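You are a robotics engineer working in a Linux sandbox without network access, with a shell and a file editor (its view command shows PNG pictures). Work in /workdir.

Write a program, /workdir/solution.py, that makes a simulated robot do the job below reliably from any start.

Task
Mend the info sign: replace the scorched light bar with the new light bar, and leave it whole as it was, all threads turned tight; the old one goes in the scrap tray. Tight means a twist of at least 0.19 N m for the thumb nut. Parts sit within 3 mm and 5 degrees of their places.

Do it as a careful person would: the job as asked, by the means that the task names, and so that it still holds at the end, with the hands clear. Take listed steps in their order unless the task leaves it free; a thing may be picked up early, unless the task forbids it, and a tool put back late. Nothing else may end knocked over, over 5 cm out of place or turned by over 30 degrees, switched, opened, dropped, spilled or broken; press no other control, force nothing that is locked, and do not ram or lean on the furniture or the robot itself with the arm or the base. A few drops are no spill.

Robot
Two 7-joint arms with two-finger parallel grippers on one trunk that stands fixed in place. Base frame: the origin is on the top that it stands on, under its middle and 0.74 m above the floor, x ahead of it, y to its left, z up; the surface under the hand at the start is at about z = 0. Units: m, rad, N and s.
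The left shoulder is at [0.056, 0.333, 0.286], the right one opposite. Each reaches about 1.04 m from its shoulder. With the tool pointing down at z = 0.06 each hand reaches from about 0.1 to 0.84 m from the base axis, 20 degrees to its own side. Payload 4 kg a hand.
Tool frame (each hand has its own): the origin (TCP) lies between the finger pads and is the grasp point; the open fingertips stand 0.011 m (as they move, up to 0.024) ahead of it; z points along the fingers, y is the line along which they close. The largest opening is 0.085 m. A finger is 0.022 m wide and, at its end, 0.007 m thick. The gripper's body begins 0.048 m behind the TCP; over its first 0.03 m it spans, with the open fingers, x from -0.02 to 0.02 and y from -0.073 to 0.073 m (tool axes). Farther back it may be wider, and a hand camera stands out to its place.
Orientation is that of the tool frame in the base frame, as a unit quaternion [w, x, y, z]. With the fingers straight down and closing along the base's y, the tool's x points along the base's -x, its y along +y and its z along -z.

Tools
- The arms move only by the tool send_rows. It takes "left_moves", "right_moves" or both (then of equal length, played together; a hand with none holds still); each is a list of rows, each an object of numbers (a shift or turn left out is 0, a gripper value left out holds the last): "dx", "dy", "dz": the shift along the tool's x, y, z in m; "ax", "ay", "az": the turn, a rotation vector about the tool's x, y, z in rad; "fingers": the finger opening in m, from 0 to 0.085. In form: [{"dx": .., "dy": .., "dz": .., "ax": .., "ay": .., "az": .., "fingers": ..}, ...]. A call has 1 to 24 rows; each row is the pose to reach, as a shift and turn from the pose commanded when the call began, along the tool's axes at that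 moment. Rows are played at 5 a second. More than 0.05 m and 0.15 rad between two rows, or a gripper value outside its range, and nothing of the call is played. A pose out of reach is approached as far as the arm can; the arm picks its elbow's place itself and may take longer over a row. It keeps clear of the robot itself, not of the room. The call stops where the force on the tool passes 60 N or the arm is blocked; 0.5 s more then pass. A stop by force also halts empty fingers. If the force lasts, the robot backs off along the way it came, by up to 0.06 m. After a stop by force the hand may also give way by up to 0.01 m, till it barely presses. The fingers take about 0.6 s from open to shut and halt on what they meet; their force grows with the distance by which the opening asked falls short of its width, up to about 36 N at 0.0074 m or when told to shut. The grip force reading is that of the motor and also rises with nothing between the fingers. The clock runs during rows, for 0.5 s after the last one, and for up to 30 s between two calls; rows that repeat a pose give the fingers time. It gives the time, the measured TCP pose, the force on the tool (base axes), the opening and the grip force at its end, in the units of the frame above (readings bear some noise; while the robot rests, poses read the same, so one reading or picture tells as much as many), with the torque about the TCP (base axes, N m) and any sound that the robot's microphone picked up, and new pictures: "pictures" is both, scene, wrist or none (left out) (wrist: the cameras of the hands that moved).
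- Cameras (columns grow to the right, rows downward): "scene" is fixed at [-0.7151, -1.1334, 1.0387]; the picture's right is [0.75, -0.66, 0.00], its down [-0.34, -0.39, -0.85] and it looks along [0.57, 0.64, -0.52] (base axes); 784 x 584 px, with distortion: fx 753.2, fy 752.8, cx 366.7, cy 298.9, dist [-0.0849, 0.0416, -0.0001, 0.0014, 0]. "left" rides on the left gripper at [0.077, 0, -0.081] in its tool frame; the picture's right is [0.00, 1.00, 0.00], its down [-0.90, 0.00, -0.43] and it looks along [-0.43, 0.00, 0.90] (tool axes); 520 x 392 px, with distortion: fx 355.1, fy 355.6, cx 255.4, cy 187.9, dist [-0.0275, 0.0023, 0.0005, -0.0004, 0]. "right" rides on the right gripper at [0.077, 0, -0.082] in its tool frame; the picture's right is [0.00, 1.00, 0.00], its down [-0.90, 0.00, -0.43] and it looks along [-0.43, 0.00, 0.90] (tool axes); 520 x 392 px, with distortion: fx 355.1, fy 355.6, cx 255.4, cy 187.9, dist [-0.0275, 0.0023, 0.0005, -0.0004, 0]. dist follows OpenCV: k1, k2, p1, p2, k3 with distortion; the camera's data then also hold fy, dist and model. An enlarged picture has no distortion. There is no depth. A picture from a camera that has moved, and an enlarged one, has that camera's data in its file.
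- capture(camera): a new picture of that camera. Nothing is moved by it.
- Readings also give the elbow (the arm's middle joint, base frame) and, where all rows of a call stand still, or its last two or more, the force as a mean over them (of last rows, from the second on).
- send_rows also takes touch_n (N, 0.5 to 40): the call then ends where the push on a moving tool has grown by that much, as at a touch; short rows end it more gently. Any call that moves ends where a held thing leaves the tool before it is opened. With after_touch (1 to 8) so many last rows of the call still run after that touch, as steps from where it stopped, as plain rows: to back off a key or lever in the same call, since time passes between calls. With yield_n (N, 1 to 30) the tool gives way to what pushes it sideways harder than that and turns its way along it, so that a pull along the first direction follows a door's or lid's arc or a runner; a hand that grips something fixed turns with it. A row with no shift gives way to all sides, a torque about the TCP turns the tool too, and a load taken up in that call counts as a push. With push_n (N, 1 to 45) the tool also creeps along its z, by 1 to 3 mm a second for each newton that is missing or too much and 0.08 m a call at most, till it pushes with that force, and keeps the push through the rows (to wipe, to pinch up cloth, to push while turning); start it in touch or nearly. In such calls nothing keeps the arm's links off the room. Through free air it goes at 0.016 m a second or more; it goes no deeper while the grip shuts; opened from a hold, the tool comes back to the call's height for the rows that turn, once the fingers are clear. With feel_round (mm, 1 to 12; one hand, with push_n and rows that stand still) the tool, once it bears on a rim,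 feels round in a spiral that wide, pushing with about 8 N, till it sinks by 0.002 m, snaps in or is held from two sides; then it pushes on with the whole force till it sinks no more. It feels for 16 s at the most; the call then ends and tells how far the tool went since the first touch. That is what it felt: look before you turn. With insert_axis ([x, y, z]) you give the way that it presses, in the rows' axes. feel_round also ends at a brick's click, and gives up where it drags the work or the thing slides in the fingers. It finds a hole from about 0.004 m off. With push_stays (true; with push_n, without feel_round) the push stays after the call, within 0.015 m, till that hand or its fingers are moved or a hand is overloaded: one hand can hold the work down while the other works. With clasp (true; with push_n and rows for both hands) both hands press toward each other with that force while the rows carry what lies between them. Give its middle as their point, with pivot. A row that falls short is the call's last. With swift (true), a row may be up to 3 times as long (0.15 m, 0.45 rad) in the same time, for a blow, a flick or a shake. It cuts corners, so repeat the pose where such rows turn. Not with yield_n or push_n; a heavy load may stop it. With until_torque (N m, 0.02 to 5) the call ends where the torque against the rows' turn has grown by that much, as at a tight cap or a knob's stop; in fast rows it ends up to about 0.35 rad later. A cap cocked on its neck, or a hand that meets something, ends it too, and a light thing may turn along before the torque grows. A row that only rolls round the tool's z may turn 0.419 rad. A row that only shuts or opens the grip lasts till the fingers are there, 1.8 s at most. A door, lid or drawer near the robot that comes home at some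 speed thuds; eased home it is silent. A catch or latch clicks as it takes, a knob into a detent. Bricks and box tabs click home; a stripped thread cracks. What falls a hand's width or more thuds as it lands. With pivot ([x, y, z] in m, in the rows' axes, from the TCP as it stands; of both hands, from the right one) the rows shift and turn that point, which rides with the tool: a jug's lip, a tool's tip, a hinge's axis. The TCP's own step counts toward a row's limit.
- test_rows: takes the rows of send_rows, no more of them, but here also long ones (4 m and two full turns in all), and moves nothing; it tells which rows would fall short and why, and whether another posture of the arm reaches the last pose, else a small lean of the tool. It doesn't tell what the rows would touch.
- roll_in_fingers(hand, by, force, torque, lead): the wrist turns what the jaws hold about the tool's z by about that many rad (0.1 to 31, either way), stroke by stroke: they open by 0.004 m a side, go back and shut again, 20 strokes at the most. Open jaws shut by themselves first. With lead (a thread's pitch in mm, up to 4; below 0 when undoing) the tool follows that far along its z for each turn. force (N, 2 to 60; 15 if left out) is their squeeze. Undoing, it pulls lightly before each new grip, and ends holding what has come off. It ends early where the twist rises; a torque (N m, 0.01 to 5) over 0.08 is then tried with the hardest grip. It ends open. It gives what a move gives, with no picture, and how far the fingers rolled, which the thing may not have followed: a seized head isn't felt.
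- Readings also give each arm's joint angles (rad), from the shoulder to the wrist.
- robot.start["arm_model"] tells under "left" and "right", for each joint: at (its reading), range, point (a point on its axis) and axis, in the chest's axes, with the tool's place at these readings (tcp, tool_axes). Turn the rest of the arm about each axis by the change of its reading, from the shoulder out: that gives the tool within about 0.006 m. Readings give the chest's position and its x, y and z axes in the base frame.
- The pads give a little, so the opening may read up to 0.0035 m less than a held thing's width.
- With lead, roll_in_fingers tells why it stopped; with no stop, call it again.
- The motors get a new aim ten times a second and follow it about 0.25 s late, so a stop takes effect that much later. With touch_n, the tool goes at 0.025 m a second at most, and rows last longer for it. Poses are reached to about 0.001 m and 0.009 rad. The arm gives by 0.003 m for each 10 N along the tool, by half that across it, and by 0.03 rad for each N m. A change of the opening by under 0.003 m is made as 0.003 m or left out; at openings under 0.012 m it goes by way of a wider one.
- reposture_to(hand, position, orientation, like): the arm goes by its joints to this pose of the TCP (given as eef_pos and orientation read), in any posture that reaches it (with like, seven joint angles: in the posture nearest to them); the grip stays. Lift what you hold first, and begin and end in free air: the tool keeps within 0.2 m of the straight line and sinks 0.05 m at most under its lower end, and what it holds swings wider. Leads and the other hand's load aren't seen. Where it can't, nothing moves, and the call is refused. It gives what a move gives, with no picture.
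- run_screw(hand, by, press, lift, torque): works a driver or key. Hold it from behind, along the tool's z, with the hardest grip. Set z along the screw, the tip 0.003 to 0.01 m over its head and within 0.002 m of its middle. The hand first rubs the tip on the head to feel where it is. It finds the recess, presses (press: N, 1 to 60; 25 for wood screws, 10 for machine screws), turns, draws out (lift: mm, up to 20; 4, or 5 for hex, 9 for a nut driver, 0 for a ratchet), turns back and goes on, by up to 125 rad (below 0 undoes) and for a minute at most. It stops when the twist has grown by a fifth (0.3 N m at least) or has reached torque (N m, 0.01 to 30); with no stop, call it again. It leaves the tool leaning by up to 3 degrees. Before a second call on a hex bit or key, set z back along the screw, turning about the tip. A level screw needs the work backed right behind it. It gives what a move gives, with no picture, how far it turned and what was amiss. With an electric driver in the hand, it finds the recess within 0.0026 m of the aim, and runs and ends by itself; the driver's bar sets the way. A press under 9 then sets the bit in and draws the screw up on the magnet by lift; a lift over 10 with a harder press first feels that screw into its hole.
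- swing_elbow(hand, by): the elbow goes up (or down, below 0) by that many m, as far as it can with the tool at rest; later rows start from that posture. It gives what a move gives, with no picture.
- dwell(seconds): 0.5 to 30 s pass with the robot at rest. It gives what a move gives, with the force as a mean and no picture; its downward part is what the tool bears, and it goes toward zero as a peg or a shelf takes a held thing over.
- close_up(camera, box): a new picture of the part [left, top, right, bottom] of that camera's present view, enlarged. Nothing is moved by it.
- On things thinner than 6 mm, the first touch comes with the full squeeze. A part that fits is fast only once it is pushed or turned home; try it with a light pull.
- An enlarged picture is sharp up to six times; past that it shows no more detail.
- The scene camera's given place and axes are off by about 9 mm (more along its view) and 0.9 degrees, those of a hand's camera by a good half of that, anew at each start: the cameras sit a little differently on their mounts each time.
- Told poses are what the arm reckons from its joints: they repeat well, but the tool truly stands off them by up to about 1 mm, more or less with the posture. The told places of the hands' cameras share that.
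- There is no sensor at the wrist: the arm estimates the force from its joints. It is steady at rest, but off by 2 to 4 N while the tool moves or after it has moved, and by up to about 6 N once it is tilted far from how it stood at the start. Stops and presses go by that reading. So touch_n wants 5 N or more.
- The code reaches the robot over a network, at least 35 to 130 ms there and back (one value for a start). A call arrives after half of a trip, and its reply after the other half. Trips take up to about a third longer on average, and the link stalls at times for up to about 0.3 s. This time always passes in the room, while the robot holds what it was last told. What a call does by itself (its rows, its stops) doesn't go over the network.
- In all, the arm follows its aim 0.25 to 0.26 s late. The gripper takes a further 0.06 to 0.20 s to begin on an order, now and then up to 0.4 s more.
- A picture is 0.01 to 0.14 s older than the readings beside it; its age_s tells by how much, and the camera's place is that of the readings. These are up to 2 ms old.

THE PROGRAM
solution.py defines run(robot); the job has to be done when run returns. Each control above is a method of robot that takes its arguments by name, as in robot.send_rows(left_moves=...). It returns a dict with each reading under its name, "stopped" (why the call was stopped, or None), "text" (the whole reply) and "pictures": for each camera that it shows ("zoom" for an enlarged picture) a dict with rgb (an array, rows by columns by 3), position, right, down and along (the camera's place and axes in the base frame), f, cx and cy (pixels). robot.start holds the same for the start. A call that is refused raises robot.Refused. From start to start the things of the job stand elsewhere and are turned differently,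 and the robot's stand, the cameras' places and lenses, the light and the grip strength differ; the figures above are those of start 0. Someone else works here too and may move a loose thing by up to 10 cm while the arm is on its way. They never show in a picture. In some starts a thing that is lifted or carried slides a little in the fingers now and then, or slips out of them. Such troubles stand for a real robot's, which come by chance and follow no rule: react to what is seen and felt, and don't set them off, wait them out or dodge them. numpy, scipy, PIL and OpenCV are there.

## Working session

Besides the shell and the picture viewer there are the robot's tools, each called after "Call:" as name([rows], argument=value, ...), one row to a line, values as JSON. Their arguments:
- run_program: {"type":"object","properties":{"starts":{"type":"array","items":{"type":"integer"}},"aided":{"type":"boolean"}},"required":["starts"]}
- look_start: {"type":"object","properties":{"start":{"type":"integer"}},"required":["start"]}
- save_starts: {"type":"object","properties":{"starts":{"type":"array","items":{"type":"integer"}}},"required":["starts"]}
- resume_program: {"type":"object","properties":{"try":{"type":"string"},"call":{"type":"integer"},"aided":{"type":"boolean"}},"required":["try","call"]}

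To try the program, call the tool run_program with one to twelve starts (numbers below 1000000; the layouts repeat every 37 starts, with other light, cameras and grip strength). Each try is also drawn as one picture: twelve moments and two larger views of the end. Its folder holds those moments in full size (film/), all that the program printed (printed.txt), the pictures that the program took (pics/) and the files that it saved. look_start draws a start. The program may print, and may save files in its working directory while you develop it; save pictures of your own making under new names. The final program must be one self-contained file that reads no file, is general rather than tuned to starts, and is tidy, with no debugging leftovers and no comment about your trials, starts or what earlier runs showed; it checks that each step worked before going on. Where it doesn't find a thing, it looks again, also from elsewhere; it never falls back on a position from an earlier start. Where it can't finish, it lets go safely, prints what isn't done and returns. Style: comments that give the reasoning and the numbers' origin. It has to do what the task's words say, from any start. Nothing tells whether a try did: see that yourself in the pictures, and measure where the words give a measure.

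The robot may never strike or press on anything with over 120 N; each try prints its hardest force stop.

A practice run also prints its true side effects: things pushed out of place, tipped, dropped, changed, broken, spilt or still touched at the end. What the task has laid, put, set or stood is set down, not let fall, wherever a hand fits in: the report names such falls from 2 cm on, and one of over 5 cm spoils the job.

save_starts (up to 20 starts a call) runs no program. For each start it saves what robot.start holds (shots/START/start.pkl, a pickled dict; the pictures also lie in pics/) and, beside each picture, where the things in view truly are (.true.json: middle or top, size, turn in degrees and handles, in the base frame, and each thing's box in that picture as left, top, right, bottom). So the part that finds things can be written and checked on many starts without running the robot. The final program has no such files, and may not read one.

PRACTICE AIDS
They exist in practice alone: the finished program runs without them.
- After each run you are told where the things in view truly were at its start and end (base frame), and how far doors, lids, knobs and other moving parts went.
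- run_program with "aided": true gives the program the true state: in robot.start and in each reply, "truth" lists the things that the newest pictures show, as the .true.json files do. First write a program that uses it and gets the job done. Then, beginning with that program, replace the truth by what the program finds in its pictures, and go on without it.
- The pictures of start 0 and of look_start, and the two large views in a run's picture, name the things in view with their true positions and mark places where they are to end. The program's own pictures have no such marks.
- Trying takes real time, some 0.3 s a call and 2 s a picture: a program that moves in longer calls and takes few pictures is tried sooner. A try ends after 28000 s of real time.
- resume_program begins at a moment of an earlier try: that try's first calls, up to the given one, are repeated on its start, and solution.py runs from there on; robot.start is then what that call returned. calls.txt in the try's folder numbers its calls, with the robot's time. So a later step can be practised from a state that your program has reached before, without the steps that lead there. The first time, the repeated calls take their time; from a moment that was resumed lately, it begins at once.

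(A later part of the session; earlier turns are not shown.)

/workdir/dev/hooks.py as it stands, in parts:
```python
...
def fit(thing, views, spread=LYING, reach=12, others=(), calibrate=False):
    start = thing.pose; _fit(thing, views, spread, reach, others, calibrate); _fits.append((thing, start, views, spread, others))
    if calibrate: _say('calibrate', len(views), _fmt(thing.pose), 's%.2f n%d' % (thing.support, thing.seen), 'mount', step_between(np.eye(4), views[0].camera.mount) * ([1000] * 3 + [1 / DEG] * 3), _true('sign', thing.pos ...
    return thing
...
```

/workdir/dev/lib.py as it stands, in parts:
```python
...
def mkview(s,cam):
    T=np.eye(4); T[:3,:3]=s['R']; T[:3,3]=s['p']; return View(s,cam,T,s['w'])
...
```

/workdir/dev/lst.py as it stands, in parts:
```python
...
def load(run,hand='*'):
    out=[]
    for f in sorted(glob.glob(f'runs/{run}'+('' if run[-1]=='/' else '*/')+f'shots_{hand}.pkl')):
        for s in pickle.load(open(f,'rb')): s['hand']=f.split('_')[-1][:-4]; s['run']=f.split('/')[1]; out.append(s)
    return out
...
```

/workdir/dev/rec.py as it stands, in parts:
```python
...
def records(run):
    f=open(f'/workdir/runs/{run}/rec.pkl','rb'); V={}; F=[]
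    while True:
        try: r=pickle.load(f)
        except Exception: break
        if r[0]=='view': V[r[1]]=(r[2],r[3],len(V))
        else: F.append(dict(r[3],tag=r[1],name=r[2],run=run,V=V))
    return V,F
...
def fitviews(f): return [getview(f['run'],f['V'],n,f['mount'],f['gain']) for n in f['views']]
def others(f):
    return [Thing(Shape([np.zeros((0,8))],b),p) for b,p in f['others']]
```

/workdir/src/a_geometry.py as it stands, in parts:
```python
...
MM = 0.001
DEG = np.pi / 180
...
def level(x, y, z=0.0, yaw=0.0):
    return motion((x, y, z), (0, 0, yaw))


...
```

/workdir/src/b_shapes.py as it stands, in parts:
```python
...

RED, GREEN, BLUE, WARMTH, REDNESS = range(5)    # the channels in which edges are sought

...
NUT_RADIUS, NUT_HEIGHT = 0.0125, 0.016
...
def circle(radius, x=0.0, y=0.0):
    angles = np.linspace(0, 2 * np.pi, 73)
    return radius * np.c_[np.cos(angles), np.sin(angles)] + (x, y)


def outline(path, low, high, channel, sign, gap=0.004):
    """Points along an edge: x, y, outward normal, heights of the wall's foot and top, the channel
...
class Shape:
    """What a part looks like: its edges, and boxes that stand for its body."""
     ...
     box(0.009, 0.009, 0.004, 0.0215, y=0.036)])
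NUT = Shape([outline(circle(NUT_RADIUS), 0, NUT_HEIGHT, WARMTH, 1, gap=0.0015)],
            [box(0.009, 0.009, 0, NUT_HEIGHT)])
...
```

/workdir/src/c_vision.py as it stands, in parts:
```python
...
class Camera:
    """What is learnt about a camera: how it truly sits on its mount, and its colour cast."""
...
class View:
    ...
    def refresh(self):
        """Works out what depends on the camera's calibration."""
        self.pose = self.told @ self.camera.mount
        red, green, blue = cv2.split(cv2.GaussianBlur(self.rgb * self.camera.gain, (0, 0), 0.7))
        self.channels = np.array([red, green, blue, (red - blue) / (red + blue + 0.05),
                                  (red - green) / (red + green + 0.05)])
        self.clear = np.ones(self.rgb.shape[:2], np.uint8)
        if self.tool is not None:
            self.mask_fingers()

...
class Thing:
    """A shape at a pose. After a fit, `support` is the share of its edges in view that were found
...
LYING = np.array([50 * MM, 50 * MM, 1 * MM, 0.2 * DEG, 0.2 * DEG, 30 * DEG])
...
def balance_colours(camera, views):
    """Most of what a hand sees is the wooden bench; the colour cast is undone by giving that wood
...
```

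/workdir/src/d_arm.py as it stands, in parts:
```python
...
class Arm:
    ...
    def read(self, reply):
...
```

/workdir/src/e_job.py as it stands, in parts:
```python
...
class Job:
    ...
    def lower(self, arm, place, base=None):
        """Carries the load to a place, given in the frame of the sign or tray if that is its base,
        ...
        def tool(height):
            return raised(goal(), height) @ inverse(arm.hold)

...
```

```bash
cd /workdir && cat dev/hooks.py dev/build.py dev/rec.py dev/ov.py dev/lib.py dev/lst.py; ls runs; ls runs/024_start3 | head -50; cat dev/t5.py
```

```text
# ================================================================ development hooks
import pickle as _pk, os as _os, time as _time, traceback as _tb
np.set_printoptions(precision=2, suppress=True, linewidth=200)
_log = open('log.txt', 'w', buffering=1); _rec = open('rec.pkl', 'wb'); _S = dict(n=0, t=0, truth=[], k=0, job=None)
def _say(*a): print('%4d %6.1f' % (_S['n'], _S['t']), *a, file=_log)
def _fmt(T):
    if T[2, 2] < 0: T = T @ np.diag([-1., 1, -1, 1])
    return '(%.1f %.1f %.1f | %.2f %.2f %.2f)' % (*T[:3, 3] * 1000, T[2, 1] / DEG, -T[2, 0] / DEG, yaw_of(T) / DEG)
class _Proxy:
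    def __init__(s, r): s.r = r; s.start = r.start; s.Refused = r.Refused
    def __getattr__(s, name):
        def call(**k):
            try: r = getattr(s.r, name)(**k)
            except s.r.Refused as e: _S['n'] += 1; _say('REFUSED', name, e, k); raise
            _S['n'] += 1; _S['t'] = r.get('time_s', _S['t'])
            if r.get('truth'): t = r['truth']; _S['truth'] = t['things'] if isinstance(t, dict) else t
            if name in ('capture', 'close_up'): return r
            h = k.get('hand') or ('left' if 'left_moves' in k else 'right'); rows = k.get(h + '_moves')
            w, x, y, z = r[h + '_orientation']; T = motion(r[h + '_eef_pos'], Rotation.from_quat([x, y, z, w]).as_rotvec())
            extra = [l for l in r['text'].split('\n') if l and 'joints allow' not in l and not l.startswith(('stopped in', 'left_', 'right_', 'chest', 'time_s', 'truth'))]
            _say('   ', h[0].upper(), name[:4], '' if not rows else '%dx%s' % (len(rows), {a: round(b, 4) for a, b in rows[-1].items() if abs(b) > 5e-5 or a == 'fingers'}),
                 {a: b for a, b in k.items() if a not in ('left_moves', 'right_moves', 'hand', 'position', 'orientation', 'like')} or '', '->', _fmt(T), 'F', np.array(r[h + '_contact_force']), 'Tz', r[h + '_wrist_torque'][2], 'w', r[h + '_grip_width'],
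                 'q', np.array(r[h + '_joint angles']), ('STOP ' + r['stopped'][:110]) if r['stopped'] else '', ('TEXT %s' % extra) if extra else '')
            return r
        return call
def _draw(view, things, others):
    im = cv2.resize(np.clip(view.rgb * view.camera.gain * 255, 0, 255).astype(np.uint8), None, fx=1.5, fy=1.5, interpolation=cv2.INTER_CUBIC)
    for t in things:
        P, px, n, ch, sg = visible_edges(view, t, others)
        if len(P):
            d, st = find_edges(view, px, n, ch, sg, 2)
            for p, dd, ss in zip(px, d, st):
                cv2.circle(im, tuple(np.round(((p + .5) * 1.5 - .5) * 16).astype(int).tolist()), 16, (0, 255, 0) if ss > FAINT and abs(dd) < 1.2 else (255, 0, 0), -1, cv2.LINE_AA, 4)
    return im[:, :, ::-1]
_look = Arm.look
def _look2(s):
    v = _look(s); v.n = _S['n']; _S['last'] = v
    _pk.dump(('view', v.n, s.name, dict(told=v.told, focal=v.focal, centre=v.centre, dist=v.dist, tool=v.tool, opening=v.opening, truth=_S['truth'])), _rec); _rec.flush()
    return v
Arm.look = _look2
_NAMES = {'sign': 'sign housing', 'frame': 'sign frame', 'face': 'sign face', 'new bar': 'new light bar', 'scorched bar': 'scorched light bar'}
def _true(name, pose):
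    c = [t for t in _S['truth'] if t['name'] == _NAMES.get(name, name) and 'centre' in t]
    if not c: return ''
    t = min(c, key=lambda t: length(t['centre'] - pose[:3, 3])); return 'TRUE %s z%s y%s t%s' % (np.round(np.array(t['centre'][:2]) * 1000), round(t['foot_top_z'][0] * 1000), t['yaw'], t['tilt'])
_fit = fit; _fits = []
def fit(thing, views, spread=LYING, reach=12, others=(), calibrate=False):
    start = thing.pose; _fit(thing, views, spread, reach, others, calibrate); _fits.append((thing, start, views, spread, others))
    if calibrate: _say('calibrate', len(views), _fmt(thing.pose), 's%.2f n%d' % (thing.support, thing.seen), 'mount', step_between(np.eye(4), views[0].camera.mount) * ([1000] * 3 + [1 / DEG] * 3), _true('sign', thing.pose))
    return thing
_os.makedirs('ov', exist_ok=True)
def _report(tag, name):
    if not _fits: return
    t, start, views, spread, others = max(_fits, key=lambda f: merit(f[0])); k = len(_fits); _fits.clear(); v = views[-1]
    _say(tag, name, _fmt(t.pose), 'd', step_between(start, t.pose) * ([1000] * 3 + [1 / DEG] * 3), 's%.2f n%d' % (t.support, t.seen), 'fits', k, _true(name, t.pose))
    cv2.imwrite('ov/%04d_%s_%s.jpg' % (v.n, tag, name.replace(' ', '')), _draw(v, [t], others), [cv2.IMWRITE_JPEG_QUALITY, 80])
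    _pk.dump(('fit', tag, name, dict(edges=t.shape.edges.astype('f4'), boxes=t.shape.boxes, start=start, pose=t.pose, views=[w.n for w in views], spread=spread, support=t.support, seen=t.seen, mount=v.camera.mount, gain=v.camera.gain, others=[(o.shape.boxes, o.pose) for o in others])), _rec); _rec.flush()
def _wrap(name, namer=None):
    f = getattr(Job, name)
    def g(s, *a, **k):
        if namer: _fits.clear()
        else: _say('==', name, *[getattr(x, 'name', '') for x in a])
        try: r = f(s, *a, **k)
        except Trouble as e:
            if not getattr(e, 'said', 0): e.said = 1; _say('TROUBLE', e)
            raise
        finally:
            if namer: _report(name, namer(*a))
        if not namer and r is not None:
            _say('  ', name, '=', *[getattr(x, 'name', None) or (_fmt(x) if np.shape(x) == (4, 4) else round(float(x), 4) if np.isscalar(x) else '') for x in (r if isinstance(r, (tuple, list)) else [r])])
        return r
    setattr(Job, name, g)
_wrap('measure', lambda t, *a: t.name); _wrap('check_hold', lambda a, *v: a.load.name if a.load else '')
for _n in 'get_bearings calibrate identify find tell_bars_apart choose close_in lift lower let_go put_down park_load take_out scrap fit_in plan_strokes is_loose unscrew start_thread twist_borne screw_on withdraw right_up'.split():
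    if hasattr(Job, _n): _wrap(_n)
_cand = Job.candidates
def _cand2(s, *a, **k):
    r = _cand(s, *a, **k); _say('candidates', *['%s s%.2f n%d' % (_fmt(t.pose), t.support, t.seen) for t in r]); return r
Job.candidates = _cand2
def _state(job):
    things = {n: (t.pose, t.rest, t.lost, getattr(t, 'inside', None), getattr(t, 'seat', None)) for n, t in enumerate([job.sign, job.tray, *job.parts])}
    return dict(things=things, leaflet=job.room.leaflet and job.room.leaflet.pose, lay_by=job.lay_by and job.lay_by.pose, bench=None if job.bench is None else np.packbits(job.bench),
                arms=[(a.camera.mount, a.camera.gain, a.pose, a.joints, a.opening) for a in job.arms])
_carry = Job.carry_out
def _carry2(s, step):
    _S['job'] = s; _S['k'] += 1
    if _S['k'] <= _RESUME.get('k', 0) - 1: return True
    if _S['k'] > _RESUME.get('until', 99): return True
    if _S['k'] == _RESUME.get('k'):
        st = _RESUME['state']; s.room.leaflet = Thing(LEAFLET, st['leaflet']); s.lay_by = Thing(FRAME, st['lay_by']); s.bench = np.unpackbits(st['bench'])[:BENCH.xy[..., 0].size].reshape(BENCH.xy.shape[:2]) > 0
        for n, t in enumerate([s.sign, s.tray, *s.parts]): t.pose, t.rest, t.lost, t.inside, t.seat = st['things'][n]
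        for a, x in zip(s.arms, st['arms']): a.camera.mount, a.camera.gain, a.pose, a.joints, a.opening = x
    _say('#### step', _S['k'], 'cpu %.0f' % _time.process_time()); _pk.dump(_state(s), open('state_%d.pkl' % _S['k'], 'wb'))
    r = _carry(s, step)
    if _S['k'] == 1 and s.bench is not None: cv2.imwrite('bench.png', s.bench.T[::-1, ::-1].astype(np.uint8) * 255)
    return r
Job.carry_out = _carry2
_run = run
def run(robot):
    p = _Proxy(robot); _S['n'] = _RESUME.get('call', 0)
    if _RESUME.get('k'):
        p.start = {h + k: v for h in ('left', 'right') for k, v in {'_orientation': [0, 0, 1, 0], '_eef_pos': [0, 0, 0], '_joint angles': [0] * 7, '_contact_force': [0] * 3, '_wrist_torque': [0] * 3, '_grip_width': 0.085}.items()}
    try: _run(p)
    except Exception: _say('CRASH', _tb.format_exc()); print(_tb.format_exc()[-1200:])
    _say('END cpu %.0f' % _time.process_time())
"build.py final | dev [until] | resume RUN STEP [until]"
import sys,glob,pickle,base64,zlib,re
src=''.join(open(f).read() for f in sorted(glob.glob('/workdir/src/*.py')))
mode=sys.argv[1]; R={}
if mode=='dev' and len(sys.argv)>2: R['until']=int(sys.argv[2])
if mode=='resume':
    run,k=sys.argv[2],int(sys.argv[3]); call=int(re.search(r'^ *(\d+) .*#### step %d '%k,open(f'/workdir/runs/{run}/log.txt').read(),re.M)[1])
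    R=dict(k=k,call=call,state=pickle.load(open(f'/workdir/runs/{run}/state_{k}.pkl','rb'))); print('resume',run,'call',call)
    if len(sys.argv)>4: R['until']=int(sys.argv[4])
if mode!='final':
    src+="\nimport pickle,base64,zlib\n_RESUME=pickle.loads(zlib.decompress(base64.b64decode(%r)))\n"%base64.b64encode(zlib.compress(pickle.dumps(R)))+open('/workdir/dev/hooks.py').read()
open('/workdir/solution.py','w').write(src); compile(src,'solution.py','exec'); print(len(src.split('\n')),'lines')
from lib import *
import pickle
np.set_printoptions(precision=2,suppress=True,linewidth=200)
def records(run):
    f=open(f'/workdir/runs/{run}/rec.pkl','rb'); V={}; F=[]
    while True:
        try: r=pickle.load(f)
        except Exception: break
        if r[0]=='view': V[r[1]]=(r[2],r[3],len(V))
        else: F.append(dict(r[3],tag=r[1],name=r[2],run=run,V=V))
    return V,F
def getview(run,V,n,mount=None,gain=None):
    hand,d,k=V[n]; files=[f for f in sorted(glob.glob(f'/workdir/runs/{run}/pics/*.png')) if '/000_' not in f]; f=files[k]; assert hand in f,(f,hand)
    cam=Camera()
    if mount is not None: cam.mount=mount; cam.gain=gain
    T=d['told']; pic=dict(rgb=cv2.imread(f)[:,:,::-1],right=T[:3,0],down=T[:3,1],along=T[:3,2],position=T[:3,3],f=d['focal'][0],fy=d['focal'][1],cx=d['centre'][0],cy=d['centre'][1],dist=d['dist'])
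    v=View(pic,cam,d['tool'],d['opening']); v.truth=d['truth']; v.n=n; return v
def fitviews(f): return [getview(f['run'],f['V'],n,f['mount'],f['gain']) for n in f['views']]
def others(f):
    return [Thing(Shape([np.zeros((0,8))],b),p) for b,p in f['others']]
"ov.py cols width glob..."
import sys,glob,cv2; sys.path.insert(0,'/workdir/dev'); from lst import sheet
F=[f for g in sys.argv[3:] for f in sorted(glob.glob('/workdir/runs/'+g))]
sheet([cv2.imread(f)[:,:,::-1] for f in F],'/workdir/dev/m.jpg',int(sys.argv[1]),int(sys.argv[2]),[f.split('/')[3].replace('start','')+' '+f.split('/')[-1][:-4] for f in F]); print(len(F))
import glob,sys,time
for _f in sorted(glob.glob('/workdir/src/*.py')): exec(compile(open(_f).read(),_f,'exec'))
sys.path.insert(0,'/workdir/dev')
from lst import load,sheet
def mkview(s,cam):
    T=np.eye(4); T[:3,:3]=s['R']; T[:3,3]=s['p']; return View(s,cam,T,s['w'])
def true(S,name):
    for s in S:
        t=s['truth']; t=t['things'] if isinstance(t,dict) else t
        for x in t or []:
            if x['name']==name: return level(*x['centre'][:2],0,np.radians(x['yaw']))
def draw(view,things,scale=2,others=()):
    im=np.clip(view.rgb*view.camera.gain*255,0,255).astype(np.uint8); im=cv2.resize(im,None,fx=scale,fy=scale,interpolation=cv2.INTER_CUBIC)
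    m=cv2.resize(view.clear,None,fx=scale,fy=scale,interpolation=0); im[(m-cv2.erode(m,None))>0]=(255,0,255)
    for t in things:
        P,px,n,ch,sg=visible_edges(view,t,[o for o in list(things)+list(others) if o is not t])
        if not len(P): continue
        d,st=find_edges(view,px,n,ch,sg,2)
        for p,nn,dd,ss in zip(px,n,d,st):
            ok=ss>FAINT and abs(dd)<1.2
            cv2.circle(im,tuple(np.round(((p+.5)*scale-.5)*16).astype(int)),int(8*scale+4),(0,255,0) if ok else (255,0,0),-1,cv2.LINE_AA,4)
    return im
def fmt(T): 
    return '(%.1f %.1f %.1f | %.2f %.2f %.2f)'%(*T[:3,3]*1000,*(T[2,1]/DEG,-T[2,0]/DEG),yaw_of(T)/DEG)
import pickle,sys,glob,numpy as np,cv2
np.set_printoptions(precision=3,suppress=True,linewidth=170)
def load(run,hand='*'):
    out=[]
    for f in sorted(glob.glob(f'runs/{run}'+('' if run[-1]=='/' else '*/')+f'shots_{hand}.pkl')):
        for s in pickle.load(open(f,'rb')): s['hand']=f.split('_')[-1][:-4]; s['run']=f.split('/')[1]; out.append(s)
    return out
def sheet(ims,name,cols=6,w=320,tags=None):
    h=int(w*ims[0].shape[0]/ims[0].shape[1]); out=[]
    for i,im in enumerate(ims):
        im=cv2.resize(im,(w,h),interpolation=cv2.INTER_AREA)[:,:,::-1].copy()
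        if tags: cv2.putText(im,str(tags[i]),(3,14),0,0.5,(0,255,255),1)
        out.append(im)
    while len(out)%cols: out.append(out[0]*0)
    cv2.imwrite(name,np.vstack([np.hstack(out[i:i+cols]) for i in range(0,len(out),cols)]))
if __name__=='__main__':
    S=[s for s in load(sys.argv[1]) if len(sys.argv)<3 or s['tag']==sys.argv[2]]
    sheet([s['rgb'] for s in S],'dev/m.jpg',int(sys.argv[3]) if len(sys.argv)>3 else 6,int(sys.argv[4]) if len(sys.argv)>4 else 320,[f"{i} {s['run'][4:]} {s['tag']}" for i,s in enumerate(S)])
002_start1
004_start3
005_start3
006_start3
007_start3
008_start3
009_start3
010_start3
011_start3
012_start3
013_start3
014_start3
015_start3
016_start3
017_start3
018_start3
019_start3
020_start3
021_start3
022_start3
023_start0
023_start10
023_start11
023_start15
023_start20
023_start5
024_start0
024_start3
bench.png
calls.txt
film
film.png
log.txt
ov
pics
printed.txt
rec.pkl
solution.py
state_1.pkl
state_2.pkl
from rec import *
crops=[]
for run in ('024_start0','024_start3'):
    V,F=records(run)
    for f in F:
        if 'nut' in f['name']:
            v=fitviews(f)[-1]; crops.append((v.rgb*v.camera.gain,v.project(apply(f['pose'],(0,0,0.008)))))
B=load('011'); cam=Camera(); vs=[mkview(B[i],cam) for i in (0,2,3,4,5)]; balance_colours(cam,vs)
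for v,c in zip(vs,[(259,255),(259,158),(259,255),(259,255),(256,158)]): crops.append((v.rgb*cam.gain,np.array(c)))
rows=[[],[],[]]
for im,c in crops:
    p=cv2.getRectSubPix(im,(100,100),tuple(map(float,c))); r,g,b=cv2.split(p)
    for row,x in zip(rows,(p,np.dstack([(r-1.6*b)+0.4]*3),np.dstack([(r-b)/(r+b+0.05)]*3))): row.append(np.clip(cv2.resize(x,None,fx=2.4,fy=2.4,interpolation=cv2.INTER_CUBIC)*255,0,255).astype(np.uint8))
cv2.imwrite('dev/m.jpg',np.vstack([np.hstack(r) for r in rows])[:,:,::-1])
```

View /workdir/start0/pics/000_scene.png

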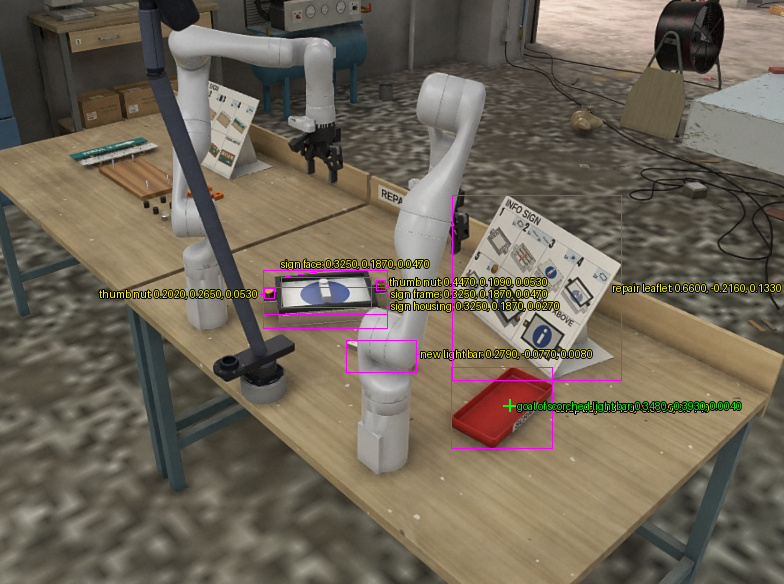

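```bash
cd /workdir/dev && python t5.py; cd ..; grep -n "nut" runs/024_start0/log.txt | head -30; grep -n "nut" runs/024_start3/log.txt | head -20; tail -30 runs/024_start3/log.txt | cut -c1-260
```

```text
52:  55  171.2 == unscrew thumb nut
53:  55  171.2 == plan_strokes thumb nut
55:  55  171.2 == close_in left thumb nut 
60:  59  187.1 TROUBLE the thumb nut isn't where it was
61:  59  187.1 measure thumb nut (445.7 109.7 45.5 | 0.00 -0.00 -32.51) d [-0.32 -0.59 -0.01  0.   -0.    0.  ] s0.58 n30 fits 1 TRUE [447. 109.] z45 y-32.0 t0
62:  59  187.1 == find thumb nut
65:  63  197.4 == identify thumb nut  
71:  71  206.7 TROUBLE the thumb nut wasn't found
81:  88  256.4 == identify thumb nut  
86:  94  266.7 TROUBLE the thumb nut wasn't found
87:  94  266.7 == find thumb nut
91:  99  284.3 == identify thumb nut  
96: 105  292.5 TROUBLE the thumb nut wasn't found
106: 122  340.1 == identify thumb nut  
111: 128  350.9 TROUBLE the thumb nut wasn't found
112: 128  350.9 == find thumb nut
116: 133  366.8 == identify thumb nut  
122: 141  376.2 TROUBLE the thumb nut wasn't found
132: 158  426.8 == identify thumb nut  
139: 167  444.9 TROUBLE the thumb nut wasn't found
140: 167  444.9 == find thumb nut
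144: 172  460.9 == identify thumb nut  
150: 180  470.4 TROUBLE the thumb nut wasn't found
160: 197  518.6 == identify thumb nut  
165: 203  530.2 TROUBLE the thumb nut wasn't found
166: 203  530.2 == find thumb nut
170: 208  546.2 == identify thumb nut  
176: 216  555.7 TROUBLE the thumb nut wasn't found
186: 233  606.6 == identify thumb nut  
191: 239  616.9 TROUBLE the thumb nut wasn't found
52:  56  165.5 == unscrew thumb nut
53:  56  165.5 == plan_strokes thumb nut
55:  56  165.5 == close_in left thumb nut 
59:  59  177.9 measure thumb nut (322.0 -30.8 44.5 | 0.01 0.00 -96.29) d [-0.36  0.71 -0.11  0.01  0.   -0.  ] s0.75 n39 fits 1 TRUE [320. -32.] z45 y-97.0 t0
61:  61  179.0 measure thumb nut (320.9 -31.0 44.7 | -0.00 0.00 -96.29) d [ 0.32 -1.07  0.06 -0.    0.   -0.  ] s0.83 n48 fits 1 TRUE [320. -32.] z45 y-97.0 t0
  84  263.4 CRASH Traceback (most recent call last):
  File "solution.py", line 1517, in run
    try: _run(p)
         ~~~~^^^
  File "solution.py", line 1405, in run
    if not job.carry_out(step):
           ~~~~~~~~~~~~~^^^^^^
  File "solution.py", line 1508, in _carry2
    r = _carry(s, step)
  File "solution.py", line 1376, in carry_out
    step()
    ~~~~^^
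  File "solution.py", line 1477, in g
    try: r = f(s, *a, **k)
             ~^^^^^^^^^^^^
  File "solution.py", line 1293, in unscrew
    if turned > 2 * np.pi * THREAD_TURNS and self.is_loose(arm):
                                             ~~~~~~~~~~~~~^^^^^
  File "solution.py", line 1484, in g
    _say('  ', name, '=', *[getattr(x, 'name', None) or (_fmt(x) if np.shape(x) == (4, 4) else np.round(x, 4) if np.isscalar(x) else '') for x in (r if isinstance(r, (tuple, list)) else [r])])
                                                                                               ~~~~~~~~^^^^^^
    return _wrapfunc(a, 'round', decimals=decimals, out=out)
    return _wrapit(obj, method, *args, **kwds)
    result = getattr(arr, method)(*args, **kwds)
numpy._core._exceptions._UFuncOutputCastingError: Cannot cast ufunc 'multiply' output from dtype('float64') to dtype('bool') with casting rule 'same_kind'

  84  263.4 END cpu 11Traceback (most recent call last):
  File "/workdir/dev/t5.py", line 8, in <module>
    B=load('011'); cam=Camera(); vs=[mkview(B[i],cam) for i in (0,2,3,4,5)]; balance_colours(cam,vs)
                                            ~^^^
IndexError: list index out of range
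```

```bash
cd /workdir && python dev/t5.py
```

```text
(no output)
```

View /workdir/dev/m.jpg

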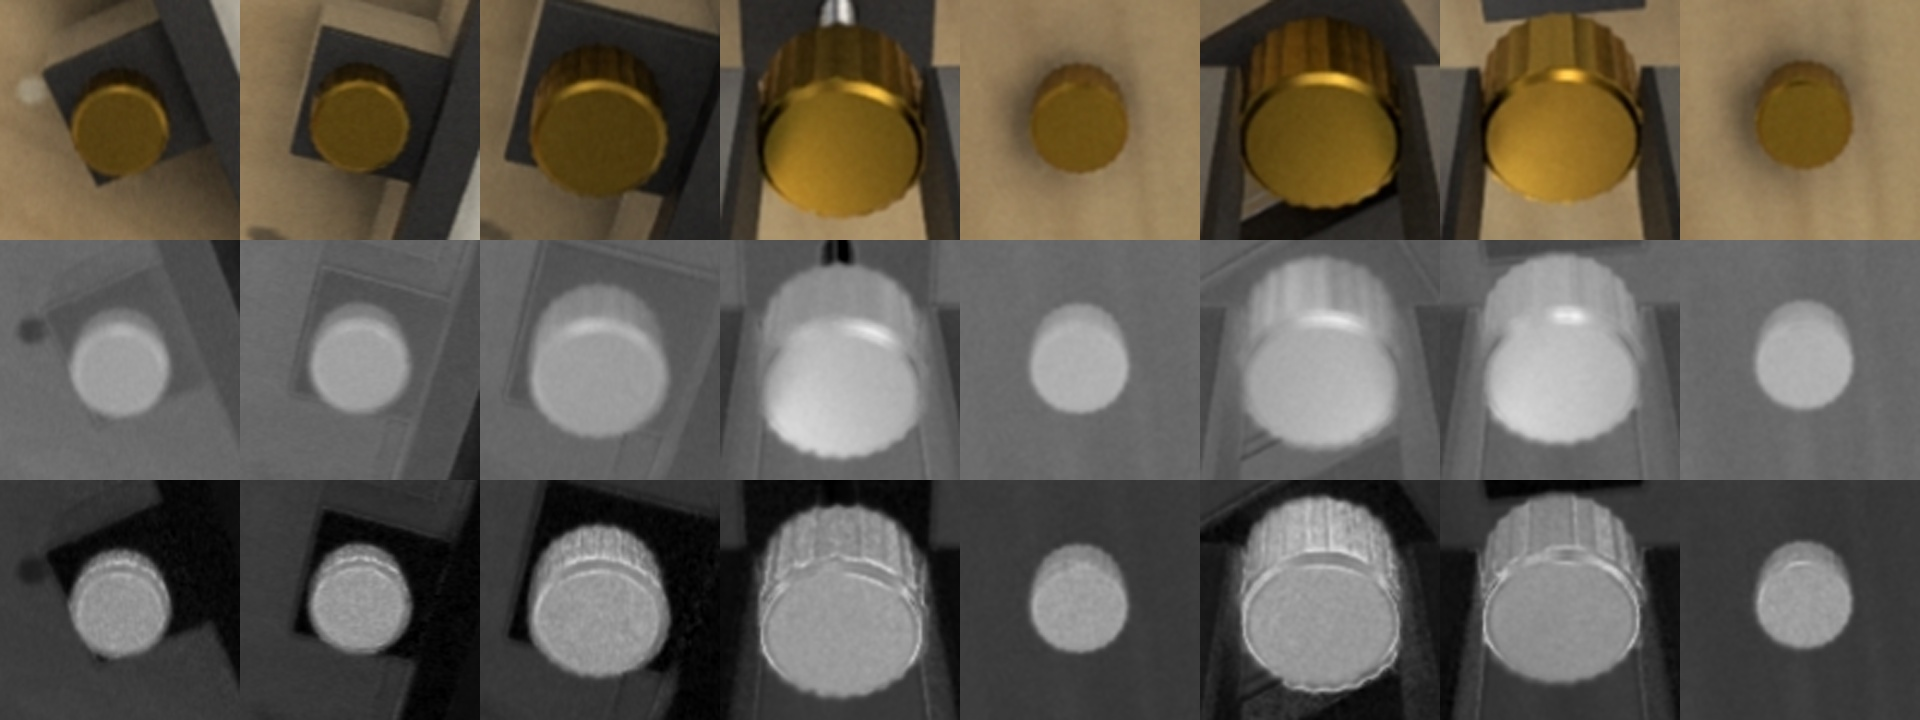

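```bash
cd /workdir && cat > dev/t6.py <<'EOF'
from rec import *
cases=[]
for run in ('024_start0','024_start3'):
    V,F=records(run)
    for f in F:
        if 'nut' in f['name']:
            for v in fitviews(f)[-1:]: cases.append((v,f['start'],others(f),LYING))
B=load('011'); cam=Camera(); vs=[mkview(B[i],cam) for i in (0,2,3,4,5)]; balance_colours(cam,vs)
for v,c,held in zip(vs,[(259,255),(259,158),(259,255),(259,255),(256,158)],(1,0,1,1,0)):
    ray=v.pose[:3,:3]@np.r_[(np.array(c)-v.centre)/v.focal,1]; z=v.tool[2,3]-0.0335+0.008 if held else 0.008
    p=v.pose[:3,3]+ray*(z-v.pose[2,3])/ray[2]
    cases.append((v,level(p[0],p[1],z-0.008),[],np.array([3*MM,3*MM,1.5*MM,.5*DEG,.5*DEG,.5*DEG]) if held else LYING))
def chan(v,kind):
    r,g,b=v.channels[:3]
    return {'warm':(r-b)/(r+b+.05),'lin':r-1.6*b,'mix':(r-1.6*b)/(r+b+.3),'clip':np.minimum(r-1.6*b,.12),'w2':(r-1.6*b)/(r+b+.15),'g':(g-1.35*b)/(r+b+.15)}[kind]
for kind in ('warm','lin','mix','clip','w2','g'):
  for rad,top,foot in ((.0125,.016,0),(.0125,.015,0),(.0122,.015,0),(.0122,.015,0.0005),(.0128,.015,0)):
    sh=Shape([outline(circle(rad),foot,top,WARMTH,1,gap=.0015)],NUT.boxes); out=[]
    for v,start,oth,spread in cases:
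        v.refresh(); v.channels[WARMTH]=chan(v,kind)
        t=fit(Thing(sh,start),[v],spread*(1,1,1,1,1,.001),others=oth)
        out.append('%.2f[%4.1f %4.1f %4.1f]'%(t.support,*(t.pose[:3,3]-start[:3,3])*1000))
    print('%-4s %.1f %.1f %.1f'%(kind,rad*1e3,top*1e3,foot*1e3),*out)
EOF
python dev/t6.py
```

```text
warm 12.5 16.0 0.0 0.58[-0.6 -0.3 -0.0] 0.75[ 0.7  0.3 -0.1] 0.62[-1.8 -0.3  0.0] 0.95[-0.1  1.2 -1.7] 0.54[ 0.2  0.3 -0.0] 0.87[-0.4 -0.5 -0.6] 0.51[ 1.4  1.4 -0.9] 0.52[-1.4 -0.5 -0.1]
warm 12.5 15.0 0.0 0.83[ 0.6  0.5 -0.3] 0.94[ 0.7  0.3 -0.0] 0.77[-0.2 -0.4 -0.1] 0.97[-0.1  0.3  0.1] 0.60[ 0.9 -0.3 -0.1] 0.84[-0.9 -1.0  0.9] 0.71[ 0.6  0.7 -1.8] 0.62[-1.3 -0.6 -0.1]
warm 12.2 15.0 0.0 0.90[ 0.4  0.3 -0.2] 0.88[ 0.5 -0.0 -0.0] 0.84[-0.4 -0.6 -0.3] 0.97[-0.2 -0.3  1.0] 1.00[ 0.2 -0.2 -0.6] 0.74[-1.1 -1.5  1.6] 0.95[ 0.3  1.1 -1.2] 1.00[-1.0 -1.0 -0.6]
warm 12.2 15.0 0.5 0.90[ 0.3  0.3 -0.1] 0.86[ 0.4 -0.0  0.1] 0.84[-0.7 -0.7 -0.0] 0.97[-0.2 -0.8  1.5] 1.00[ 0.2 -0.3 -0.6] 0.95[-0.6 -1.0 -0.9] 0.93[ 0.4  1.4 -0.9] 1.00[-1.0 -1.1 -0.6]
warm 12.8 15.0 0.0 0.52[-0.8 -0.3 -0.0] 0.74[ 0.9  0.4 -0.3] 0.59[-1.3 -0.2 -0.1] 0.93[-0.1  1.2 -1.1] 0.46[ 1.3 -0.1 -0.0] 0.82[-0.4 -0.4 -0.1] 0.60[ 1.3  1.1 -0.8] 0.43[-1.1 -0.2 -0.0]
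lin  12.5 16.0 0.0 0.58[-0.6 -0.3 -0.1] 0.87[-0.1  0.3 -0.3] 0.63[-1.4 -0.3 -0.3] 1.00[-0.1  0.9 -1.3] 0.62[ 0.4 -1.2 -0.1] 0.93[-0.3  0.5 -2.5] 0.88[ 0.1 -0.4 -3.9] 0.62[-1.0 -2.0 -0.1]
lin  12.5 15.0 0.0 0.85[-0.1 -0.0 -0.2] 0.94[-0.0  0.2 -0.1] 1.00[-0.9 -0.4 -0.1] 1.00[-0.2  0.0  0.5] 0.92[ 0.4 -0.3 -0.4] 0.92[-0.5 -0.1 -1.0] 0.90[ 0.2  0.2 -2.3] 0.96[-1.0 -1.1 -0.5]
lin  12.2 15.0 0.0 0.96[ 0.1  0.1 -0.1] 1.00[ 0.2  0.0 -0.0] 0.98[-0.8 -0.4  0.2] 0.97[-0.2 -0.8  1.7] 1.00[ 0.2 -0.3 -0.3] 0.95[-0.9 -0.8  0.0] 0.93[ 0.3  1.3 -0.8] 1.00[-1.1 -1.1 -0.2]
lin  12.2 15.0 0.5 0.96[-0.0  0.1  0.0] 1.00[ 0.1  0.0  0.1] 0.98[-1.0 -0.5  0.5] 0.97[-0.3 -1.5  2.3] 1.00[ 0.2 -0.4 -0.2] 0.92[-1.1 -1.2  0.3] 0.93[ 0.5  1.8 -0.3] 1.00[-1.1 -1.2 -0.1]
lin  12.8 15.0 0.0 0.54[-0.4 -0.5 -0.1] 0.54[-0.2  0.6 -0.1] 0.59[-0.8 -0.0 -0.3] 0.95[-0.2  0.9 -0.7] 0.50[ 1.1 -0.3 -0.1] 0.80[-0.5  0.6 -1.8] 0.81[ 0.3 -0.4 -3.2] 0.57[-0.6 -1.7 -0.1]
mix  12.5 16.0 0.0 0.60[-0.3 -0.3 -0.1] 0.83[ 0.5  0.3 -0.2] 0.62[-1.7 -0.3 -0.1] 1.00[-0.1  1.2 -1.6] 0.52[ 0.3  0.2 -0.0] 0.82[-0.2 -0.3 -1.0] 0.56[ 1.3  1.3 -1.2] 0.58[-1.4 -0.6 -0.1]
mix  12.5 15.0 0.0 0.87[ 0.5  0.4 -0.3] 0.90[ 0.6  0.3 -0.1] 0.87[-0.3 -0.3 -0.2] 1.00[-0.1  0.2  0.2] 0.63[ 0.8 -0.4 -0.1] 0.81[-0.8 -0.8  0.5] 0.76[ 0.5  0.4 -2.2] 0.79[-0.7 -1.3 -0.2]
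mix  12.2 15.0 0.0 0.96[ 0.2  0.3 -0.2] 0.90[ 0.4 -0.0  0.1] 0.86[-0.6 -0.5 -0.1] 0.97[-0.2 -0.4  1.1] 1.00[ 0.2 -0.2 -0.6] 0.71[-1.1 -1.4  1.2] 0.93[ 0.3  1.2 -1.1] 1.00[-1.1 -1.0 -0.6]
mix  12.2 15.0 0.5 0.96[ 0.1  0.2 -0.1] 0.88[ 0.2 -0.1  0.1] 0.86[-0.8 -0.5  0.1] 1.00[-0.3 -0.9  1.6] 1.00[ 0.2 -0.3 -0.6] 0.97[-0.6 -0.9 -0.8] 0.93[ 0.4  1.5 -0.7] 1.00[-1.1 -1.1 -0.5]
mix  12.8 15.0 0.0 0.56[-0.6 -0.3 -0.0] 0.78[ 0.7  0.4 -0.3] 0.59[-1.2 -0.2 -0.1] 0.90[-0.1  1.2 -1.0] 0.46[ 1.2 -0.1 -0.0] 0.82[-0.2 -0.3 -0.5] 0.56[ 1.2  1.0 -1.1] 0.44[-0.8 -0.3 -0.0]
clip 12.5 16.0 0.0 0.94[ 0.2  0.2 -0.4] 0.98[ 0.3  0.1 -0.3] 1.00[-1.4 -0.6  0.1] 1.00[-0.1  0.1  0.2] 1.00[ 0.3 -0.2 -0.2] 0.97[-0.5 -0.2 -1.3] 0.95[ 0.2  0.6 -2.1] 1.00[-1.0 -1.0 -0.2]
clip 12.5 15.0 0.0 0.96[ 0.4  0.3 -0.1] 1.00[ 0.5  0.1  0.0] 1.00[-0.3 -0.4 -0.3] 1.00[-0.2 -0.6  1.8] 1.00[ 0.2 -0.2  0.2] 0.95[-0.9 -0.6  0.2] 0.95[ 0.3  1.4 -0.3] 1.00[-1.1 -1.0  0.3]
clip 12.2 15.0 0.0 0.98[ 0.3  0.4  0.2] 1.00[ 0.4  0.1  0.3] 0.96[-0.8 -0.6  0.6] 0.95[-0.2 -1.4  2.7] 0.92[ 0.1 -0.3  0.4] 0.89[-1.2 -1.2  1.1] 0.95[ 0.4  2.3  0.9] 0.90[-1.4 -1.0  0.3]
clip 12.2 15.0 0.5 0.98[ 0.4  0.4  0.2] 1.00[ 0.5  0.1  0.2] 0.98[-1.1 -0.6  0.8] 0.70[-0.3 -1.7  2.8] 0.92[ 0.1 -0.3  0.3] 0.79[-1.5 -1.5  1.5] 0.95[ 0.5  2.8  1.4] 0.88[-1.4 -1.0  0.2]
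clip 12.8 15.0 0.0 0.81[ 0.0  0.1 -0.1] 1.00[ 0.1  0.0 -0.1] 1.00[-0.9 -0.5 -0.2] 1.00[-0.2  0.3  0.6] 1.00[ 0.3  0.0 -0.4] 0.87[-0.3 -0.0 -0.9] 0.95[ 0.1  0.4 -1.7] 1.00[-1.0 -0.7 -0.4]
w2   12.5 16.0 0.0 0.60[-0.3 -0.4 -0.1] 0.79[ 0.6  0.3 -0.1] 0.60[-1.7 -0.3 -0.1] 0.95[-0.1  1.2 -1.7] 0.50[ 0.5  0.2 -0.0] 0.85[-0.3 -0.5 -0.8] 0.54[ 1.4  1.4 -1.0] 0.56[-1.4 -0.6 -0.1]
w2   12.5 15.0 0.0 0.85[ 0.6  0.4 -0.3] 0.92[ 0.7  0.2 -0.1] 0.79[-0.3 -0.3 -0.1] 1.00[-0.1  0.2  0.2] 0.58[ 0.9 -0.3 -0.1] 0.84[-0.9 -1.0  0.8] 0.76[ 0.5  0.6 -2.0] 0.63[-1.3 -0.7 -0.2]
w2   12.2 15.0 0.0 0.96[ 0.3  0.3 -0.2] 0.88[ 0.4 -0.0  0.0] 0.86[-0.5 -0.6 -0.2] 0.97[-0.2 -0.3  1.0] 1.00[ 0.2 -0.2 -0.6] 0.66[-1.1 -1.4  1.2] 0.95[ 0.3  1.1 -1.2] 1.00[-1.1 -1.0 -0.6]
w2   12.2 15.0 0.5 0.92[ 0.2  0.2 -0.1] 0.86[ 0.3 -0.1  0.1] 0.86[-0.8 -0.6  0.1] 0.97[-0.3 -0.8  1.5] 1.00[ 0.2 -0.3 -0.6] 0.97[-0.5 -0.9 -1.0] 0.90[ 0.4  1.4 -0.8] 1.00[-1.1 -1.1 -0.5]
w2   12.8 15.0 0.0 0.54[-0.7 -0.3 -0.0] 0.76[ 0.8  0.4 -0.3] 0.59[-1.2 -0.2 -0.1] 0.90[-0.1  1.2 -1.1] 0.46[ 1.2 -0.1 -0.0] 0.82[-0.3 -0.4 -0.2] 0.56[ 1.3  1.1 -0.9] 0.43[-1.0 -0.3 -0.0]
g    12.5 16.0 0.0 0.52[-1.0 -0.3 -0.0] 0.69[ 0.7  0.3 -0.1] 0.60[-1.8 -0.4  0.0] 0.95[-0.1  1.3 -1.8] 0.44[ 0.7  0.2 -0.0] 0.82[-0.1 -0.5 -0.9] 0.51[ 1.4  1.4 -1.0] 0.54[-1.1 -2.4 -0.1]
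g    12.5 15.0 0.0 0.73[ 0.5  0.5 -0.2] 0.85[ 0.7  0.3 -0.1] 0.77[-0.2 -0.4 -0.1] 0.97[-0.1  0.4  0.0] 0.56[ 0.9 -0.3 -0.1] 0.81[-0.6 -0.8  0.4] 0.74[ 0.6  0.6 -2.0] 0.56[-1.1 -1.9 -0.1]
g    12.2 15.0 0.0 0.86[ 0.3  0.3 -0.2] 0.88[ 0.4  0.1 -0.0] 0.86[-0.5 -0.5 -0.2] 0.97[-0.2 -0.3  1.0] 1.00[ 0.3 -0.3 -0.5] 0.74[-1.1 -1.4  1.3] 0.93[ 0.3  1.1 -1.2] 0.96[-1.1 -1.1 -0.5]
g    12.2 15.0 0.5 0.90[ 0.1  0.2 -0.2] 0.84[ 0.3 -0.1  0.0] 0.86[-0.7 -0.6  0.1] 1.00[-0.3 -0.8  1.4] 0.96[ 0.3 -0.3 -0.5] 0.74[-0.8 -1.0 -0.4] 0.93[ 0.4  1.4 -0.9] 0.98[-1.1 -1.1 -0.5]
g    12.8 15.0 0.0 0.46[ 0.8  0.8 -0.0] 0.74[ 0.6  0.4 -0.2] 0.61[-1.3 -0.2 -0.1] 0.93[-0.1  1.3 -1.3] 0.46[ 1.3 -0.1 -0.0] 0.82[-0.2 -0.3 -0.4] 0.56[ 1.4  1.1 -0.8] 0.44[-2.0 -0.8 -0.0]
```

```bash
cd /workdir && python - <<'EOF'
import re
def sub(f,a,b,n=1):
    s=open(f).read(); assert s.count(a)>=1,(f,a); open(f,'w').write(s.replace(a,b) if n==0 else s.replace(a,b,n))
sub('src/b_shapes.py',"RED, GREEN, BLUE, WARMTH, REDNESS = range(5) ","RED, GREEN, BLUE, WARMTH, REDNESS, BRASS = range(6) ")
sub('src/b_shapes.py',"NUT = Shape([outline(circle(NUT_RADIUS), 0, NUT_HEIGHT, WARMTH, 1, gap=0.0015)],",
 "# The nut's top has a chamfer, so its outline lies a little lower.\nNUT = Shape([outline(circle(NUT_RADIUS), 0, NUT_HEIGHT - 0.0006, BRASS, 1, gap=0.0015)],")
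sub('src/c_vision.py',"""        self.channels = np.array([red, green, blue, (red - blue) / (red + blue + 0.05),
                                  (red - green) / (red + green + 0.05)])""",
"""        # Wood has 1.38 times as much green as blue, brass far more. That channel is capped, so that
        # a nut's dark wall and bright top look alike.
        self.channels = np.array([red, green, blue, (red - blue) / (red + blue + 0.05),
                                  (red - green) / (red + green + 0.05),
                                  np.minimum(1.5 * (green - 1.38 * blue), 0.12)])""")
EOF
cat > dev/t6.py <<'EOF'
from rec import *
cases=[]
for run in ('024_start0','024_start3'):
    V,F=records(run)
    for f in F:
        if 'nut' in f['name']:
            for v in fitviews(f)[-1:]: cases.append((v,f['start'],others(f),LYING))
B=load('011'); cam=Camera(); vs=[mkview(B[i],cam) for i in (0,2,3,4,5)]; balance_colours(cam,vs)
for v,c,held in zip(vs,[(259,255),(259,158),(259,255),(259,255),(256,158)],(1,0,1,1,0)):
    ray=v.pose[:3,:3]@np.r_[(np.array(c)-v.centre)/v.focal,1]; z=v.tool[2,3]-0.0335+0.008 if held else 0.008
    p=v.pose[:3,3]+ray*(z-v.pose[2,3])/ray[2]
    cases.append((v,level(p[0],p[1],z-0.008),[],np.array([3*MM,3*MM,1.5*MM,.5*DEG,.5*DEG,.5*DEG]) if held else LYING))
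def chan(v,kind):
    r,g,b=v.channels[:3]
    return {'now':v.channels[BRASS],'clip':np.minimum(r-1.6*b,.12),'c2':np.clip(np.minimum(r-1.6*b,3*(g-1.2*b)),-0.05,.12)}[kind]
for kind in ('now','clip','c2'):
  for rad,top,foot in ((.0125,.016,0),(.0125,.0154,0),(.0127,.0154,0)):
    sh=Shape([outline(circle(rad),foot,top,BRASS,1,gap=.0015)],NUT.boxes); out=[]
    for v,start,oth,spread in cases:
        v.refresh(); v.channels[BRASS]=chan(v,kind)
        t=fit(Thing(sh,start),[v],spread*(1,1,1,1,1,.001),others=oth)
        out.append('%.2f[%4.1f %4.1f %4.1f]'%(t.support,*(t.pose[:3,3]-start[:3,3])*1000))
    print('%-4s %.1f %.1f %.1f'%(kind,rad*1e3,top*1e3,foot*1e3),*out)
EOF
python dev/t6.py
```

```text
now  12.5 16.0 0.0 0.88[-0.0  0.1 -0.2] 0.94[ 0.3  0.1 -0.2] 1.00[-1.4 -0.6  0.1] 0.97[-0.0  0.2  0.0] 1.00[ 0.3 -0.2 -0.4] 0.95[-0.4 -0.1 -1.5] 0.97[ 0.2  0.5 -2.2] 1.00[-1.0 -1.0 -0.4]
now  12.5 15.4 0.0 0.90[ 0.2  0.2 -0.3] 0.98[ 0.4  0.1 -0.2] 1.00[-1.0 -0.5  0.2] 0.97[-0.1 -0.3  1.1] 1.00[ 0.3 -0.1 -0.2] 0.95[-0.6 -0.4 -0.6] 0.95[ 0.3  0.9 -1.2] 1.00[-1.0 -0.9 -0.2]
now  12.7 15.4 0.0 0.77[-0.1 -0.0 -0.1] 0.89[ 0.3  0.2 -0.3] 1.00[-1.1 -0.5 -0.1] 0.97[-0.1  0.4  0.1] 0.96[ 0.4 -0.1 -0.4] 0.92[-0.4  0.1 -1.3] 0.90[ 0.2  0.3 -2.1] 1.00[-1.0 -0.9 -0.4]
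clip 12.5 16.0 0.0 0.94[ 0.2  0.2 -0.4] 0.98[ 0.3  0.1 -0.3] 1.00[-1.4 -0.6  0.1] 1.00[-0.1  0.1  0.2] 1.00[ 0.3 -0.2 -0.2] 0.97[-0.5 -0.2 -1.3] 0.95[ 0.2  0.6 -2.1] 1.00[-1.0 -1.0 -0.2]
clip 12.5 15.4 0.0 0.96[ 0.3  0.3 -0.3] 1.00[ 0.4  0.1 -0.1] 1.00[-1.0 -0.5  0.2] 1.00[-0.1 -0.3  1.2] 1.00[ 0.2 -0.2  0.0] 0.95[-0.8 -0.6 -0.3] 0.95[ 0.3  1.1 -1.0] 1.00[-1.1 -1.0  0.1]
clip 12.7 15.4 0.0 0.87[ 0.1  0.1 -0.2] 0.94[ 0.4  0.2 -0.4] 1.00[-1.1 -0.5 -0.1] 1.00[-0.1  0.2  0.4] 1.00[ 0.3 -0.1 -0.4] 0.92[-0.6 -0.1 -1.0] 0.95[ 0.2  0.3 -2.1] 1.00[-1.0 -0.9 -0.4]
c2   12.5 16.0 0.0 0.94[ 0.2  0.2 -0.3] 0.96[ 0.4  0.2 -0.3] 1.00[-1.4 -0.6  0.1] 0.97[-0.1  0.2  0.1] 1.00[ 0.3 -0.2 -0.2] 0.97[-0.5 -0.2 -1.3] 0.95[ 0.1  0.5 -2.2] 1.00[-1.0 -1.0 -0.2]
c2   12.5 15.4 0.0 0.96[ 0.3  0.3 -0.3] 1.00[ 0.5  0.1 -0.2] 1.00[-1.0 -0.5  0.2] 1.00[-0.1 -0.2  1.1] 1.00[ 0.2 -0.2  0.0] 0.95[-0.8 -0.5 -0.3] 0.95[ 0.2  1.0 -1.2] 1.00[-1.1 -1.0  0.1]
c2   12.7 15.4 0.0 0.85[ 0.1  0.1 -0.2] 0.94[ 0.5  0.2 -0.4] 1.00[-1.1 -0.5 -0.1] 1.00[-0.1  0.4  0.3] 1.00[ 0.3 -0.1 -0.4] 0.92[-0.6 -0.1 -1.0] 0.95[ 0.2  0.2 -2.2] 1.00[-1.0 -0.9 -0.4]
```

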